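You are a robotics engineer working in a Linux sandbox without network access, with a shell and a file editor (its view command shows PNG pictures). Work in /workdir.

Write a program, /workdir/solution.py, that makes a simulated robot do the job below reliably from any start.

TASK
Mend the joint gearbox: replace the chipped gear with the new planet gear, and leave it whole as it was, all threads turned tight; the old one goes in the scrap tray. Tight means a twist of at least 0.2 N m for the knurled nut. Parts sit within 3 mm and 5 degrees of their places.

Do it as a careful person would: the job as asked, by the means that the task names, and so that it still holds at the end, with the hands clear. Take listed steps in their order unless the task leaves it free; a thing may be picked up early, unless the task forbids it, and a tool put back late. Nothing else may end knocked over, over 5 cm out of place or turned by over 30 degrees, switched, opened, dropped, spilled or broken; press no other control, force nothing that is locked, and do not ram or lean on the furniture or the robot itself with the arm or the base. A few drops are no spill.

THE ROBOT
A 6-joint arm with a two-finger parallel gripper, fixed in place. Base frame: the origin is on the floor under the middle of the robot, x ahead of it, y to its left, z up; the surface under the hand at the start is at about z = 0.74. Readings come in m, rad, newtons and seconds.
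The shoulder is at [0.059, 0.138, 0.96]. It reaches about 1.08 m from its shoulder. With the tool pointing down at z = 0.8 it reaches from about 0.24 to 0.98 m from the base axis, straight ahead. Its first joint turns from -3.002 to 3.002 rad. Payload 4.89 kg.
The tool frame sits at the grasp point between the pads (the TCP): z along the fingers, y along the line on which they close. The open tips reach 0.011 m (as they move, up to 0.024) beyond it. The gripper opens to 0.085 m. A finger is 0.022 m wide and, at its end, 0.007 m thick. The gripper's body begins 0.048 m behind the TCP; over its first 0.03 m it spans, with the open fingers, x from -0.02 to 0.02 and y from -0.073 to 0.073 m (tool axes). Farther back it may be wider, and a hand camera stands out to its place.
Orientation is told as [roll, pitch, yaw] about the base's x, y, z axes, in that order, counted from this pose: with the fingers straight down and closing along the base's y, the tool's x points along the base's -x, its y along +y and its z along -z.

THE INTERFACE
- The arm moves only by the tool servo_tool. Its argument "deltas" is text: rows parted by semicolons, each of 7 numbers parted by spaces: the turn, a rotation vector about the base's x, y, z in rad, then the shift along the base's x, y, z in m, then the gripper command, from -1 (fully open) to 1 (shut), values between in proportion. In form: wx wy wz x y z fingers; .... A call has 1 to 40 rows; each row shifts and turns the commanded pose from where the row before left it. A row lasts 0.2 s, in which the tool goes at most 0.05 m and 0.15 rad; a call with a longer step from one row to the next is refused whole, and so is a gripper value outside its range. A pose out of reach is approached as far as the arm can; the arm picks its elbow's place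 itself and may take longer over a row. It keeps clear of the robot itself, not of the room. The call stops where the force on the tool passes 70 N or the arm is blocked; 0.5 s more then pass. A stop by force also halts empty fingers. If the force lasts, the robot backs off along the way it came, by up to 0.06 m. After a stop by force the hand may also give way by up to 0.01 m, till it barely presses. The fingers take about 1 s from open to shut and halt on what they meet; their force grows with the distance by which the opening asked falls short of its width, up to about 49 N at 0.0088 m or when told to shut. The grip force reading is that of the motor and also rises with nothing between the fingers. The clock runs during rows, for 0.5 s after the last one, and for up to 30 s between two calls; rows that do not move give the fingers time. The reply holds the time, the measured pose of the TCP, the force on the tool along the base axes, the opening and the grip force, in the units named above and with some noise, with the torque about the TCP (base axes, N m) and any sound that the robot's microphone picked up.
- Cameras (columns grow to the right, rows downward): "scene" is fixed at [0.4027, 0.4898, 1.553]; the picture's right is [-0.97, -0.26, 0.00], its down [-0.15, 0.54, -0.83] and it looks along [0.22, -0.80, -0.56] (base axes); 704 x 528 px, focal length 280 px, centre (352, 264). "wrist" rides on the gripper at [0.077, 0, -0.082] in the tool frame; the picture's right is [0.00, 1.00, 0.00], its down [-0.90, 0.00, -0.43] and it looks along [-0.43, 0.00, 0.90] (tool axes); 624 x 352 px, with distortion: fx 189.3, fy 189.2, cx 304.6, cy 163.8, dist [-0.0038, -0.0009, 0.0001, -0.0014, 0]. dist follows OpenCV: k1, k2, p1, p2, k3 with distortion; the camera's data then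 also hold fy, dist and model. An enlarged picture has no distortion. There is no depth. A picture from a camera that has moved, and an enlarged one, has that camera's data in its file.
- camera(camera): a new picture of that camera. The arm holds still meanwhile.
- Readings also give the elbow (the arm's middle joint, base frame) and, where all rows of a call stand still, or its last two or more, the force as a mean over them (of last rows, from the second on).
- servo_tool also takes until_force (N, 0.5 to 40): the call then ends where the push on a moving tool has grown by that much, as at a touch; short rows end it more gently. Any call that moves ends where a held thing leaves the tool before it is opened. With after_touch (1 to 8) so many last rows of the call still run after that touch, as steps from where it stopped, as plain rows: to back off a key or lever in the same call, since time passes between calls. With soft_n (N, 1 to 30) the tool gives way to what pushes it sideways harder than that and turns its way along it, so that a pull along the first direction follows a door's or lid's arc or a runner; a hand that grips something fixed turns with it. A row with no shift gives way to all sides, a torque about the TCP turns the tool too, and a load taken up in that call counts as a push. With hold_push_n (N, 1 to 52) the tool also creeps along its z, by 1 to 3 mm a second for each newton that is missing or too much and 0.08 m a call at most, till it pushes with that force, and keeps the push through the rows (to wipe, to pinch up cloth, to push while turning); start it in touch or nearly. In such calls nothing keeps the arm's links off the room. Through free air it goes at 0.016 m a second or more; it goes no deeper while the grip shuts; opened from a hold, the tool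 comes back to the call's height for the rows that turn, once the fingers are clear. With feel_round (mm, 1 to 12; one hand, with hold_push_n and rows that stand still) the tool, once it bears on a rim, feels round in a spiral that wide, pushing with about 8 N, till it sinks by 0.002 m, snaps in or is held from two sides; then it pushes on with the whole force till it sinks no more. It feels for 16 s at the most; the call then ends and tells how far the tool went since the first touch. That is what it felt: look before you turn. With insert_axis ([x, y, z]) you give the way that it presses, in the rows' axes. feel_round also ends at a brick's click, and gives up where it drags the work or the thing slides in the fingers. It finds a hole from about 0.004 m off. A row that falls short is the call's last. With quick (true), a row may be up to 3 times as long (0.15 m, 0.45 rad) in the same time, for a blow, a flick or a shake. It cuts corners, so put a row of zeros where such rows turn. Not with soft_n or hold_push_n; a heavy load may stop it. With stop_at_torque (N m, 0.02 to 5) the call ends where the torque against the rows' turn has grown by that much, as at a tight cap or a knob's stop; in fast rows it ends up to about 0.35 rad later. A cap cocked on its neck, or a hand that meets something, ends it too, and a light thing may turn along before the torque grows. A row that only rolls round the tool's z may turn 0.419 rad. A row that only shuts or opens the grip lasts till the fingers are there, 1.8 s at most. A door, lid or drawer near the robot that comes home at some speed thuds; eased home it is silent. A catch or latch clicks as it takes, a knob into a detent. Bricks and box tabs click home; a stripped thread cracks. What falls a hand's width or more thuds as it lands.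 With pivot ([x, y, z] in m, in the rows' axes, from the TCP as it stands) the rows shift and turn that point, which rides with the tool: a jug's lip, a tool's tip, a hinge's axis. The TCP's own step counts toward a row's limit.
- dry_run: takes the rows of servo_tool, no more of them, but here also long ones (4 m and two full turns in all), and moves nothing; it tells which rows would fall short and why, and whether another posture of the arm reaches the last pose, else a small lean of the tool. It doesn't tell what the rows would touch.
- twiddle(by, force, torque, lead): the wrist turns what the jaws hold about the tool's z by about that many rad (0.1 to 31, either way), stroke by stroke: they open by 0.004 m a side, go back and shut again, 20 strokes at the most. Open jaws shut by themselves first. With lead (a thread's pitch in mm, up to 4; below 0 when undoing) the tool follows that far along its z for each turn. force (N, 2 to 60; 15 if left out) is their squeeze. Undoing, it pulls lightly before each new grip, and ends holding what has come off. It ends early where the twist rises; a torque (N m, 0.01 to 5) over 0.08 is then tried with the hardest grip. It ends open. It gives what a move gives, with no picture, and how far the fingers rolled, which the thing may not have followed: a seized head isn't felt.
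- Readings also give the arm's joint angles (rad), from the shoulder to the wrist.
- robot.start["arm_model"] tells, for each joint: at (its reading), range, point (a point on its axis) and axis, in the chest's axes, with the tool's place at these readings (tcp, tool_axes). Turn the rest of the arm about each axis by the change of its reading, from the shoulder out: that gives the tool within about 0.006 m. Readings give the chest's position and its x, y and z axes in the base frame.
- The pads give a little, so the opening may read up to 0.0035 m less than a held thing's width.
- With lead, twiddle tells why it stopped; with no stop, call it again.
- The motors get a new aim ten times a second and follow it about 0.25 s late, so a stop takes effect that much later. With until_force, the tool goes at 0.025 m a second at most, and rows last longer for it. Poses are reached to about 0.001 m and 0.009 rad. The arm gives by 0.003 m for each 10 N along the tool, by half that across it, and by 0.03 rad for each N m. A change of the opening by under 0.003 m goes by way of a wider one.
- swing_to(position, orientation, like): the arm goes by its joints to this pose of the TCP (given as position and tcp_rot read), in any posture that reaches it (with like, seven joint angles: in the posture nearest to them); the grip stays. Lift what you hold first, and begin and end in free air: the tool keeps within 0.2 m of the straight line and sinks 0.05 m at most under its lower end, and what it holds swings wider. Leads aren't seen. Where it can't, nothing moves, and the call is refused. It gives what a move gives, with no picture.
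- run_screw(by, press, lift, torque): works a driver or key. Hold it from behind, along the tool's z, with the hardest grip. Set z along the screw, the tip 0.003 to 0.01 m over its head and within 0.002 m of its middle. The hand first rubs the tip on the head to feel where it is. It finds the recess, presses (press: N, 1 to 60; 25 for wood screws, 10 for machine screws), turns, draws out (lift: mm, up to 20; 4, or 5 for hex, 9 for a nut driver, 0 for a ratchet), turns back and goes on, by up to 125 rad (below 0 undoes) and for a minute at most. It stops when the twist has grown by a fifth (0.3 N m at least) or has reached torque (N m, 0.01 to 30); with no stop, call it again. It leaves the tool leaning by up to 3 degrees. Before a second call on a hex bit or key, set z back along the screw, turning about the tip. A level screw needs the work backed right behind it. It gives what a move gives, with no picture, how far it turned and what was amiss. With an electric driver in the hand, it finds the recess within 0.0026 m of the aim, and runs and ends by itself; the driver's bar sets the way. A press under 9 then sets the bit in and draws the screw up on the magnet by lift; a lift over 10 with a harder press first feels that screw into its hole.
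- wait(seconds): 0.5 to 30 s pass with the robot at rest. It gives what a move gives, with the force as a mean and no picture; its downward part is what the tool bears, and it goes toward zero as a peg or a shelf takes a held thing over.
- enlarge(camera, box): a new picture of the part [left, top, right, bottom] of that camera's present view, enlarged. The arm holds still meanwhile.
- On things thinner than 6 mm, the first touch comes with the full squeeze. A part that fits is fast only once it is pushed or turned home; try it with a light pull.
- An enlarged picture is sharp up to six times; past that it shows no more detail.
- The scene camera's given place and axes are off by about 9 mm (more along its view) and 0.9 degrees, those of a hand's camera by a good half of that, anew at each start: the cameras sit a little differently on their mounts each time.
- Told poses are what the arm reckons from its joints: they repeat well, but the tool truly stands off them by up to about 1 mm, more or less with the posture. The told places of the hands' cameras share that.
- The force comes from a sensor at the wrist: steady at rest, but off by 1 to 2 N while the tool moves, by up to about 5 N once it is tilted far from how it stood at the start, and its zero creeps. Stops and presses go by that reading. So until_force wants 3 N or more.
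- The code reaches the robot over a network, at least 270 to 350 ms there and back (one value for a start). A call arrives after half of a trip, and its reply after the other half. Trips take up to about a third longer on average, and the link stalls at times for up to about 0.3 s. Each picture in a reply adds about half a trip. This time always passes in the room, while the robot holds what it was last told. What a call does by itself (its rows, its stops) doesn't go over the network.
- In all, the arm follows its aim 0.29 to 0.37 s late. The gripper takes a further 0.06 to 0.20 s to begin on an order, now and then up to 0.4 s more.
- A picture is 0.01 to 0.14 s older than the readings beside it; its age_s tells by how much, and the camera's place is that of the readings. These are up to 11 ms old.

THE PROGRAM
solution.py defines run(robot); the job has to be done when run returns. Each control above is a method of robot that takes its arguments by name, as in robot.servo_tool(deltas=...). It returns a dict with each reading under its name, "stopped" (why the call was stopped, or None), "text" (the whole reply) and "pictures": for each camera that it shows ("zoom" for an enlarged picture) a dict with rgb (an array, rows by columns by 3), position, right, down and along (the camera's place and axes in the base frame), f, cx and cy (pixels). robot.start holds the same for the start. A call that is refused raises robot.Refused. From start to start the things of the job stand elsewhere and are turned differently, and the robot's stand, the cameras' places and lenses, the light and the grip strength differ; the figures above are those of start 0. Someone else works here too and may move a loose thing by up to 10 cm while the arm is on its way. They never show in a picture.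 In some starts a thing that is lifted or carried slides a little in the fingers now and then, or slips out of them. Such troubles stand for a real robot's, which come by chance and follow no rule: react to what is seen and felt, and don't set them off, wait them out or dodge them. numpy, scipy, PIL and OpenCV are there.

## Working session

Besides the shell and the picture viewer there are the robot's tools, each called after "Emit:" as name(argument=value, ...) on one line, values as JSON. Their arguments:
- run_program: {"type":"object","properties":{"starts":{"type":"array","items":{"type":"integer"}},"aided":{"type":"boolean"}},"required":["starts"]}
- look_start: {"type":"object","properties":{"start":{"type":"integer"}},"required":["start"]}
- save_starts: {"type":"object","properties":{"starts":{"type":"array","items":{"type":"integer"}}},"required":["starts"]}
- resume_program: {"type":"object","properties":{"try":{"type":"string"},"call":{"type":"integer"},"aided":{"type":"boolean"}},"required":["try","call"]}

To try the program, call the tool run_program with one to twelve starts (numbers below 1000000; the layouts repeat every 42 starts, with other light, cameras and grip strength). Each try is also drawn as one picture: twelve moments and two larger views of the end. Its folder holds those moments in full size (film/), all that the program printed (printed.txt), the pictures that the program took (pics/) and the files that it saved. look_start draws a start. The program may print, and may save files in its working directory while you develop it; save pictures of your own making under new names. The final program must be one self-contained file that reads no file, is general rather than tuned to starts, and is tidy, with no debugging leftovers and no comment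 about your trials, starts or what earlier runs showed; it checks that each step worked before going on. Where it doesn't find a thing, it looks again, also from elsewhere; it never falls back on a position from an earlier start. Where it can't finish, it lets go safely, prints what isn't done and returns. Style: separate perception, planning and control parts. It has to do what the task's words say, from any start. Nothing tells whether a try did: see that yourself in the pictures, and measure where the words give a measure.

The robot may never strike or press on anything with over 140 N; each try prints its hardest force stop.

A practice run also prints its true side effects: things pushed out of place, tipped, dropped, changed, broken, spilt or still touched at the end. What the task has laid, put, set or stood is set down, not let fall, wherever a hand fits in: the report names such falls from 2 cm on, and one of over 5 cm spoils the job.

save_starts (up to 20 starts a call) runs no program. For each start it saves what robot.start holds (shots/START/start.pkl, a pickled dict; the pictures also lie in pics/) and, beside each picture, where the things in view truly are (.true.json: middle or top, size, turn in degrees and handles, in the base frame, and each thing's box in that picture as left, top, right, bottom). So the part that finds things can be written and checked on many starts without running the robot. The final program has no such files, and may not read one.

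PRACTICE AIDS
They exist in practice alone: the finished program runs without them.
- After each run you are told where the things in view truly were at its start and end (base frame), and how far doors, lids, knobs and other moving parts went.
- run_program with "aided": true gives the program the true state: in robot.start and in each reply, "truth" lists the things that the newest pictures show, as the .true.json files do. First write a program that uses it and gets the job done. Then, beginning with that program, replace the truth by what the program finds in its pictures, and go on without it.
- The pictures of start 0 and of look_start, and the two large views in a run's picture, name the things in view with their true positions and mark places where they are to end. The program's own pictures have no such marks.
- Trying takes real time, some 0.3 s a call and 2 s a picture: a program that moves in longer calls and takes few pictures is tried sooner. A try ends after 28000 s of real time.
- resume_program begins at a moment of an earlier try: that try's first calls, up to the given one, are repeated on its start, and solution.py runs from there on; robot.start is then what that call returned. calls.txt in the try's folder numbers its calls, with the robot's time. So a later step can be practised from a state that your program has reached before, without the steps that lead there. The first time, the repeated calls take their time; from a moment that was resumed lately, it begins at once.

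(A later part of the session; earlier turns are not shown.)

```bash
cd /workdir && cat src/f_job.py; cat tail_dev.py
```

```text
# ======================================================================================
# The job
# ======================================================================================

ATTEMPTS = 6
GOOD_FIT = 0.5
TOUCH = 8.0             # N
RUN_DOWN_TORQUE = 0.15  # N m
TIGHT_TORQUE = 0.28     # N m


class Job:
    def __init__(self, robot):
        self.robot = robot
        self.arm = Arm(robot)
        self.eyes = Eyes(robot, self.arm)
        self.bench = self.cover = self.ring = self.old_gear = self.new_gear = self.tray = None
        self.nuts, self.planets = [], []
        self.load = self.grip = None    # the part in the hand, and its pose in the tool's frame
        self.ring_phase = 0.0           # how the planets stood when the ring came off

    def steps(self):
        yield 'find the gearbox, the new gear and the scrap tray', self.take_stock
        for k in range(3):
            yield f'take off nut {k + 1}', lambda k=k: self.take_off(self.nuts[k])
        yield 'take off the bearing cover', lambda: self.take_off(self.cover)
        yield 'take off the ring gear', lambda: self.take_off(self.ring)
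        yield 'put the chipped gear in the scrap tray', self.scrap_old_gear
        yield 'put in the new planet gear', self.fit_new_gear
        yield 'put back the ring gear', self.fit_ring
        yield 'put back the bearing cover', lambda: self.persist(self.cover, self.pick_up, self.put_in_seat)
        for k in range(3):
            yield f'put back nut {k + 1} and turn it tight', lambda k=k: self.fit_nut(self.nuts[k])

    # ---- getting about

    def travel(self, goal):
        """Goes to a pose over all that is known to be in the way; ends higher if the pose is not clear."""
        arm = self.arm
        cloud = hand_cloud(arm.opening)
        if self.load:
            cloud = np.vstack([cloud, self.grip.apply(self.load.shape.cloud)])
        relief = Relief(self.bench, 0.006, without=self.load)
        height = relief.clearing_height(arm.aim, goal, cloud) + 0.012
        if flat_distance(arm.aim.p, goal.p) > 0.04:
            height = max(height, self.bench.level + 0.075)
        if arm.aim.p[2] < height - 0.002:
            arm.rise(height - arm.aim.p[2])
        arm.move(Pose(at_height(goal.p, max(height, goal.p[2])), goal.R))
        end = max(relief.clearing_height(goal, goal, cloud) + 0.008, goal.p[2])
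        if end < height - 0.005:
            arm.move(Pose(at_height(goal.p, end), goal.R))

    def overview(self, sideways=0.0):
        """A picture of the table round the gearbox."""
        self.travel(Pose.tool(self.bench.gearbox.p + [-0.14, sideways, 0.33]))
        return self.eyes.look()

    # ---- finding things

    def take_stock(self):
        hub = self.find_gearbox()
        for _ in range(2):
            views = []
            for pose in calibration_poses(hub.p + UP * RING.height):
                self.arm.move(pose)
                views.append(self.eyes.look_at(RING_HUB, hub, 0.02))
            calibration = calibrate_mount(views, hub)
            if calibration:
                break
        else:
            raise Failure("the hand's camera could not be calibrated")
        self.eyes.mount_error, hub = calibration
        guess = hub.shifted(UP * (COVER_LEVEL - PLATE_LEVEL))
        cover = fit_standing(self.eyes.look_at(COVER, guess), COVER, guess, 0.003, np.pi)
        if cover.support < 0.35:
            raise Failure('the bearing cover is not on the gearbox')
        gearbox = Pose.upright(hub.p - UP * PLATE_LEVEL, cover.pose.yaw)
        self.bench = Bench(gearbox)
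        self.ring = self.bench.add(RING, gearbox.shifted(UP * PLATE_LEVEL))
        self.cover = self.bench.add(COVER, gearbox.shifted(UP * COVER_LEVEL))
        self.nuts = [self.bench.add(NUT, gearbox @ Pose.upright(stud)) for stud in STUDS]
        self.new_gear, self.tray = self.bench.add(NEW_GEAR, gearbox), self.bench.add(TRAY, gearbox)
        for sideways in (0.0, -0.15, 0.15):
            if self.note_loose_things(self.overview(sideways)):
                return
        raise Failure('the new gear or the scrap tray is nowhere to be seen')

    def find_gearbox(self):
        """The rough pose of the ring gear in the closed gearbox."""
        start = self.arm.aim
        for yaw in (None, 0.6, -0.6, 0.0):
            if yaw is None:
                views = [self.eyes.start_view, View(self.robot.start['pictures']['scene'])]
            else:
                self.arm.move(Pose.tool(start.p if yaw else [0.5, 0.15, start.p[2]], yaw))
                views = [self.eyes.look()]
            for spot in (gearbox_spot(view, TABLE_LEVEL) for view in views):
                if spot is None:
                    continue
                self.arm.move(Pose.tool(spot + [-0.04, 0, 0.31]))
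                spot = gearbox_spot(self.eyes.look(), TABLE_LEVEL)
                if spot is None:
                    continue
                guess = Pose.upright(spot + UP * PLATE_LEVEL)
                ring = fit_standing(self.eyes.look_at(RING, guess, 0.05), RING, guess, 0.035, 0, play=0.004)
                if ring.support > 0.3:
                    return Pose.upright(at_height(ring.pose.p, guess.p[2]))
        raise Failure('the gearbox is nowhere to be seen')

    def places_on_table(self, view, part):
        """Where a picture shows something like the part on the table, nearest to its last place first."""
        others = [other.pose.p for other in self.bench.parts if other is not part and other.shape is part.shape]
        places = [place for place in spots(view, part.shape, self.bench.level)
                  if 0.095 < flat_distance(place, self.bench.gearbox.p) < 0.5 and np.hypot(*place[:2]) < REACH
                  and all(flat_distance(place, other) > 0.015 for other in others)]
        return sorted(places, key=lambda place: flat_distance(place, part.pose.p))

    def note_loose_things(self, view):
        """Notes roughly where the new gear and the tray stand now, and tells whether both were seen."""
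        seen = 0
        for part in (self.new_gear, self.tray):
            for place in self.places_on_table(view, part):
                fit = fit_standing(view, part.shape, Pose.upright(place, part.pose.yaw), 0.012, np.pi)
                if fit.support > 0.35:
                    part.pose, seen = fit.pose, seen + 1
                    break
        return seen == 2

    def examine(self, part, play=0.001):
        """Looks closely where a part is thought to stand, and tells whether it does."""
        shape = part.shape
        self.arm.open_to(shape.grip_width + JAW_ROOM)
        grasp = plan_grasp(self.bench, part, self.grasp_yaw(part)) or Pose.tool(part.pose.p + UP * 0.08)
        self.travel(grasp.shifted(UP * HOVER))
        fit = fit_standing(self.eyes.look_at(shape, part.pose, 0.012), shape, part.pose, 0.01, np.pi, play)
        if fit.support > GOOD_FIT:
            part.pose = fit.pose
        return fit.support > GOOD_FIT

    def locate(self, part):
        """Finds a part, also if it has fallen or someone has moved it."""
        if self.examine(part):
            return
        last = part.pose
        for sideways in (0.0, -0.15, 0.15):
            self.arm.open_to(WIDE_OPEN)
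            part.pose = last
            for place in self.places_on_table(self.overview(sideways), part)[:3]:
                part.pose = Pose.upright(place, last.yaw)
                if self.examine(part):
                    return
        raise Failure(f'the {part.shape.name} is nowhere to be seen')

    def read_planets(self):
        """Looks into the open gearbox: for each pin, how well a whole and a chipped gear fit what is on it."""
        self.arm.open_to(WIDE_OPEN)
        gearbox = self.bench.gearbox
        self.travel(Pose.tool(gearbox.p + [0.03, 0, 0.16]))
        view = self.eyes.look(gearbox.apply(PINS), 0.028)
        return [[fit_standing(view, shape, gearbox @ Pose.upright(pin), 0.003, np.pi) for shape in (NEW_GEAR, OLD_GEAR)]
                for pin in PINS]

    def planet_phase(self, fits):
        """How the whole planets are turned; they all stand alike, as they mesh with one sun."""
        yaws = [whole.pose.yaw for whole, _ in fits if whole.support > GOOD_FIT]
        if len(yaws) < 2:
            raise Failure('the planet gears are not on their pins')
        return np.angle(np.mean(np.exp(2j * np.pi * np.array(yaws) / NEW_GEAR.period))) * NEW_GEAR.period / (2 * np.pi)

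    # ---- taking things up and putting them down

    def grasp_yaw(self, part):
        """The hand's yaw on a part with which it will stand best in the gearbox."""
        if part.seat is None or part.shape.period < THIRD:
            return part.seat_yaw
        return wrap(part.seat_yaw + part.pose.yaw - part.seat.yaw)

    def reach_round(self, part):
        """Finds a part and lowers the open fingers round it."""
        self.locate(part)
        grasp = plan_grasp(self.bench, part, self.grasp_yaw(part))
        if grasp is None:
            raise Failure(f'there is no room to grip the {part.shape.name}')
        if part.seat is None:
            part.seat, part.seat_yaw = part.pose.shifted(UP * part.shape.thread), grasp.tool_yaw
        self.travel(grasp.shifted(UP * 0.025))
        if self.arm.feel_to(grasp.p[2], TOUCH) and self.arm.tool.p[2] > grasp.p[2] + 0.002:
            raise Mishap('the fingers met something on the way down')

    def take_hold(self, part):
        self.arm.take_hold(part.shape.grip_width)
        self.load, self.grip = part, self.arm.tool.inverse() @ part.pose
        self.grip.p[1] = 0

    def let_go(self):
        part, pose = self.load, self.arm.tool @ self.grip
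        part.pose = Pose.upright(pose.p, pose.yaw)
        self.arm.open_to(part.shape.grip_width + JAW_ROOM)
        self.load = None

    def check_grip(self):
        """Measures how the part sits in the fingers now."""
        guess = self.arm.tool @ self.grip
        fit = fit_held(self.eyes.look_at(self.load.shape, guess, 0.008), self.load.shape, guess)
        if fit.support < GOOD_FIT:
            raise Mishap('it sits badly in the fingers')
        self.grip = self.arm.tool.inverse() @ fit.pose

    def pick_up(self, part):
        self.reach_round(part)
        if part.shape.thread and flat_distance(part.pose.p, part.seat.p) < 0.004:
            return self.unscrew(part)
        self.take_hold(part)
        self.arm.rise(0.012 if part.pose.p[2] < self.bench.level + 0.02 else 0.03, 0.004)

    def persist(self, part, *actions):
        """Does things with a part, starting over when something goes wrong on the way."""
        for _ in range(ATTEMPTS):
            try:
                for action in actions:
                    action(part)
                return
            except Mishap as mishap:
                print(f'The {part.shape.name}: {mishap}. Trying again.')
                self.free_hand()
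        raise Failure(f'too much went wrong with the {part.shape.name}')

    def free_hand(self):
        """After a mishap: sets down what is still held, and draws the hand back."""
        if self.load and self.arm.held_width:
            try:
                self.set_down(self.load, self.parking_spot(self.load))
            except Mishap:
                pass
        elif not self.load:
            self.arm.open_to(max(self.arm.opening + JAW_ROOM, self.arm.asked_opening))
        self.load = None
        self.arm.rise(0.03)

    def parking_spot(self, part):
        for sideways in (0.0, 0.15, -0.15):
            view = self.overview(sideways)
            self.note_loose_things(view)
            spot = plan_parking(self.bench, part, *bare_table(view, self.bench.gearbox.p, self.bench.solids(self.load)))
            if spot is not None:
                return spot
        raise Failure(f'there is no room on the table for the {part.shape.name}')

    def set_down(self, part, spot):
        """Lowers the held part onto a spot until it bears, and lets go."""
        goal = Pose.tool(spot, wrap(self.arm.aim.tool_yaw)) @ Pose.upright(-self.grip.p)
        self.travel(goal.shifted(UP * 0.015))
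        if not self.arm.feel_to(goal.p[2] - 0.008, TOUCH) or self.arm.tool.p[2] > goal.p[2] + 0.011:
            raise Mishap('it did not come to rest where it should')
        self.let_go()
        part.pose.p[2] = spot[2]

    def put_in_seat(self, part):
        arm = self.arm
        self.travel(plan_seating(part, self.grip))
        height = arm.aim.p[2]
        for _ in range(3):
            self.check_grip()
            goal = plan_seating(part, self.grip)
            arm.move(Pose(at_height(goal.p, height), goal.R))
            if self.press_home(part):
                break
            arm.rise(height - arm.aim.p[2], 0.005)
        else:
            raise Mishap('it does not go into its seat')
        self.let_go()
        part.pose = part.seat
        if not self.examine(part, play=0.003) or np.linalg.norm(part.pose.p - part.seat.p) > 0.0025:
            raise Mishap('it does not sit in its place')

    def press_home(self, part):
        """Lowers the held part into its seat, feeling for the way where it catches; tells whether it is home."""
        arm, shape = self.arm, part.shape

        def way_left():
            return (arm.tool @ self.grip).p[2] - part.seat.p[2]

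        for attempt in range(4):
            arm.feel_to(arm.aim.p[2] - way_left() - 0.004, 10)
            if way_left() > 0.002:
                self.check_grip()
            if way_left() < 0.002:
                return True
            if attempt == 3:
                return False
            if way_left() < shape.mesh_depth:
                arm.waggle(0.002 / shape.radius)
            else:
                arm.feel_for_hole()

    # ---- the steps

    def take_off(self, part):
        spot = self.parking_spot(part)
        self.persist(part, self.pick_up, lambda part: self.set_down(part, spot))

    def unscrew(self, nut):
        """Undoes a nut stroke by stroke, until a light pull lifts it."""
        arm, full = self.arm, 2 * self.arm.WRIST_END
        grip_level = arm.aim.p[2] - nut.pose.p[2]
        for count in range(14):
            if nut.pose.p[2] > nut.seat.p[2] - 0.0001:
                self.take_hold(nut)
                if not arm.feel_to(arm.aim.p[2] + 0.008, 5):
                    arm.rise(0.012, 0.004)
                    arm.send(arm.roll_rows(arm.wrist - arm.reading['joint angles'][0]))
                    return
                self.load = None
            arm.wind_back(1, NUT.grip_width + 0.009, nut.pose.p[2] + grip_level)
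            if count in (0, 9):
                turned = arm.stroke(0.4, 0.0, 1.5, step=0.05)[0] + arm.stroke(full - 0.4, 0.0, 1.5)[0]
            else:
                turned = arm.stroke(full, NUT.grip_width - 0.004, 1.5)[0]
            nut.pose = nut.pose.shifted(UP * min(turned / (2 * np.pi) * THREAD_PITCH, nut.seat.p[2] - nut.pose.p[2]))
        raise Failure('a nut does not come off')

    def fit_nut(self, nut):
        self.persist(nut, self.pick_up, self.put_in_seat)
        self.persist(nut, self.reach_round, self.screw_down)

    def screw_down(self, nut):
        """Runs a nut down with a light grip, which cannot overtighten it, and tightens it with a firm one."""
        arm, full = self.arm, 2 * self.arm.WRIST_END
        grip_level = arm.aim.p[2] - nut.pose.p[2]
        home = nut.seat.shifted(-UP * NUT.thread)
        for count in range(14):
            arm.wind_back(-1, NUT.grip_width + 0.009, nut.pose.p[2] + grip_level)
            if count == 0:
                arm.send([arm.jaw_row(NUT.grip_width - 0.004), arm.row(shift=-UP * 0.001)])
            turned, stopped = arm.stroke(-full, NUT.grip_width - 0.004, RUN_DOWN_TORQUE)
            nut.pose = nut.pose.shifted(UP * max(turned / (2 * np.pi) * THREAD_PITCH, home.p[2] - nut.pose.p[2]))
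            if (stopped or count >= 8) and arm.tighten(NUT.grip_width + 0.009, TIGHT_TORQUE):
                break
        else:
            raise Failure('a nut does not come tight')
        nut.pose = home
        if not self.examine(nut, play=0.003) or abs(nut.pose.p[2] - home.p[2]) > 0.002:
            raise Failure('a nut is tight before it is down')

    def scrap_old_gear(self):
        fits = self.read_planets()
        self.ring_phase = self.planet_phase(fits)
        index = int(np.argmax([chipped.support - whole.support for whole, chipped in fits]))
        if fits[index][1].support < 0.35:
            raise Failure('no gear looks chipped')
        self.planets = [self.bench.add(NEW_GEAR, whole.pose) for k, (whole, _) in enumerate(fits) if k != index]
        self.old_gear = self.bench.add(OLD_GEAR, fits[index][1].pose)
        self.old_gear.seat_yaw = wrap(bearing(self.bench.gearbox.p - self.old_gear.pose.p))
        self.persist(self.old_gear, self.pick_up, self.put_in_tray)

    def find_tray(self):
        for sideways in (0.0, -0.15, 0.15, None):
            self.travel(Pose.tool(self.tray.pose.p + [0.02, 0, 0.14]))
            fit = fit_standing(self.eyes.look_at(TRAY, self.tray.pose, 0.03), TRAY, self.tray.pose, 0.025, np.pi)
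            if fit.support > GOOD_FIT:
                self.tray.pose = fit.pose
                return
            if sideways is not None:
                self.note_loose_things(self.overview(sideways))
        raise Failure('the scrap tray is nowhere to be seen')

    def put_in_tray(self, part):
        self.find_tray()
        self.bench.parts.remove(self.tray)
        try:
            self.set_down(part, at_height(self.tray.pose.p, self.bench.level + TRAY_FLOOR))
        finally:
            self.bench.parts.append(self.tray)
        self.find_tray()

    def fit_new_gear(self):
        gear = self.new_gear
        gear.seat = Pose.upright(self.old_gear.seat.p, self.planet_phase(self.read_planets()))
        gear.seat_yaw = self.old_gear.seat_yaw
        self.persist(gear, self.pick_up, self.put_in_seat)

    def fit_ring(self):
        """The ring has three times a planet's teeth, so it follows a third of what the planets have turned."""
        turned = wrap(self.planet_phase(self.read_planets()) - self.ring_phase, NEW_GEAR.period)
        self.ring.seat = self.ring.seat @ Pose.upright(np.zeros(3), np.clip(turned / 3, -0.04, 0.04))
        self.persist(self.ring, self.pick_up, self.put_in_seat)

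    def withdraw(self):
        """Sets down what is held and takes the hand clear."""
        if self.load:
            self.free_hand()
        self.arm.open_to(max(self.arm.asked_opening, self.arm.opening + JAW_ROOM))
        if self.bench:
            self.travel(Pose.tool(self.bench.gearbox.p + [-0.14, 0, 0.3]))


def run(robot):
    job = Job(robot)
    steps = list(job.steps())
    try:
        while steps:
            steps[0][1]()
            steps.pop(0)
        print('The gearbox is mended.')
    except (Failure, robot.Refused) as failure:
        print(f'Stopped: {failure}. Not done: ' + '; '.join(name for name, _ in steps) + '.')
    try:
        job.withdraw()
    except (Failure, robot.Refused) as failure:
        print(f'The hand could not be taken clear: {failure}.')


# ---- development logging
import pickle, sys
np.set_printoptions(precision=1, suppress=True, linewidth=200)
_STD=('time:','position:','tcp_rot:','contact_force:','torque:','opening:','grasp_force:','joint angles','elbow','chest','joints allow','mean force')
_S=dict(n=0,call=0,truth=None,job=None)
def _ps(p): return '%s y%.1f t%s'%(p.p*1000,np.degrees(p.yaw),np.degrees(p.R[:2,2]))
def _who():
    f=sys._getframe(2); n=[]
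    while f and len(n)<4:
        if f.f_code.co_name not in('send','move','<lambda>','run','_run','<listcomp>','look_at','g'): n.append(f.f_code.co_name)
        f=f.f_back
    return '<'.join(n[:3])
class _Robot:
    def __init__(s,r): s.r=r; s.start=r.start; s.Refused=r.Refused
    def servo_tool(s,**k):
        _S['call']+=1
        r=s.r.servo_tool(**k)
        print('#%d'%_S['call'],'t%.0f'%r['time'],_who(),np.array(r['position'])*1000,np.degrees(r['tcp_rot']),'F',np.array(r['contact_force']),'Tz',r['torque'][2],'o%.1f/%.0f'%(r['opening']*1000,r['grasp_force']),'|'.join(l[:110] for l in r['text'].split('\n') if not l.startswith(_STD)),flush=True)
        return r
    def enlarge(s,**k):
        _S['call']+=1
        r=s.r.enlarge(**k); _S['truth']=r.get('truth'); return r
    def __getattr__(s,n): return getattr(s.r,n)
_look=Eyes.look
def _look2(self,*a,**k):
    v=_look(self,*a,**k); _S['n']+=1; v.n=_S['n']
    pickle.dump(dict(tag=_who(),pic=v.picture,r={k:x for k,x in self.arm.reading.items() if k not in('pictures','truth')},truth=_S['truth'],c=self.mount_error,call=_S['call']),open('log%03d.pkl'%_S['n'],'wb'))
    return v
Eyes.look=_look2
def _wrapfit(f):
    def g(view,shape,guess,*a,**k):
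        r=f(view,shape,guess,*a,**k); t=''
        c=[x for x in _S['truth'] or [] if x['name']==shape.name and 'centre' in x]
        if c:
            x=min(c,key=lambda x:np.linalg.norm(np.array(x['centre'])-r.pose.p)); t='TRUE %s z%s y%s t%s'%(np.array(x['centre'][:2])*1000,x['foot_top_z'][0],x['yaw'],x['tilt'])
        print('   L%d'%getattr(view,'n',0),f.__name__,shape.name,_ps(r.pose),'S%.2f'%r.support,'d',(r.pose.p-guess.p)*1000,t,flush=True)
        return r
    return g
fit_standing=_wrapfit(fit_standing); fit_held=_wrapfit(fit_held)
_cal=calibrate_mount
def calibrate_mount(*a):
    r=_cal(*a); print('CAL',r and (r[0]*1000,r[1].p*1000)); return r
_run=run
def run(robot): _run(_Robot(robot))
```

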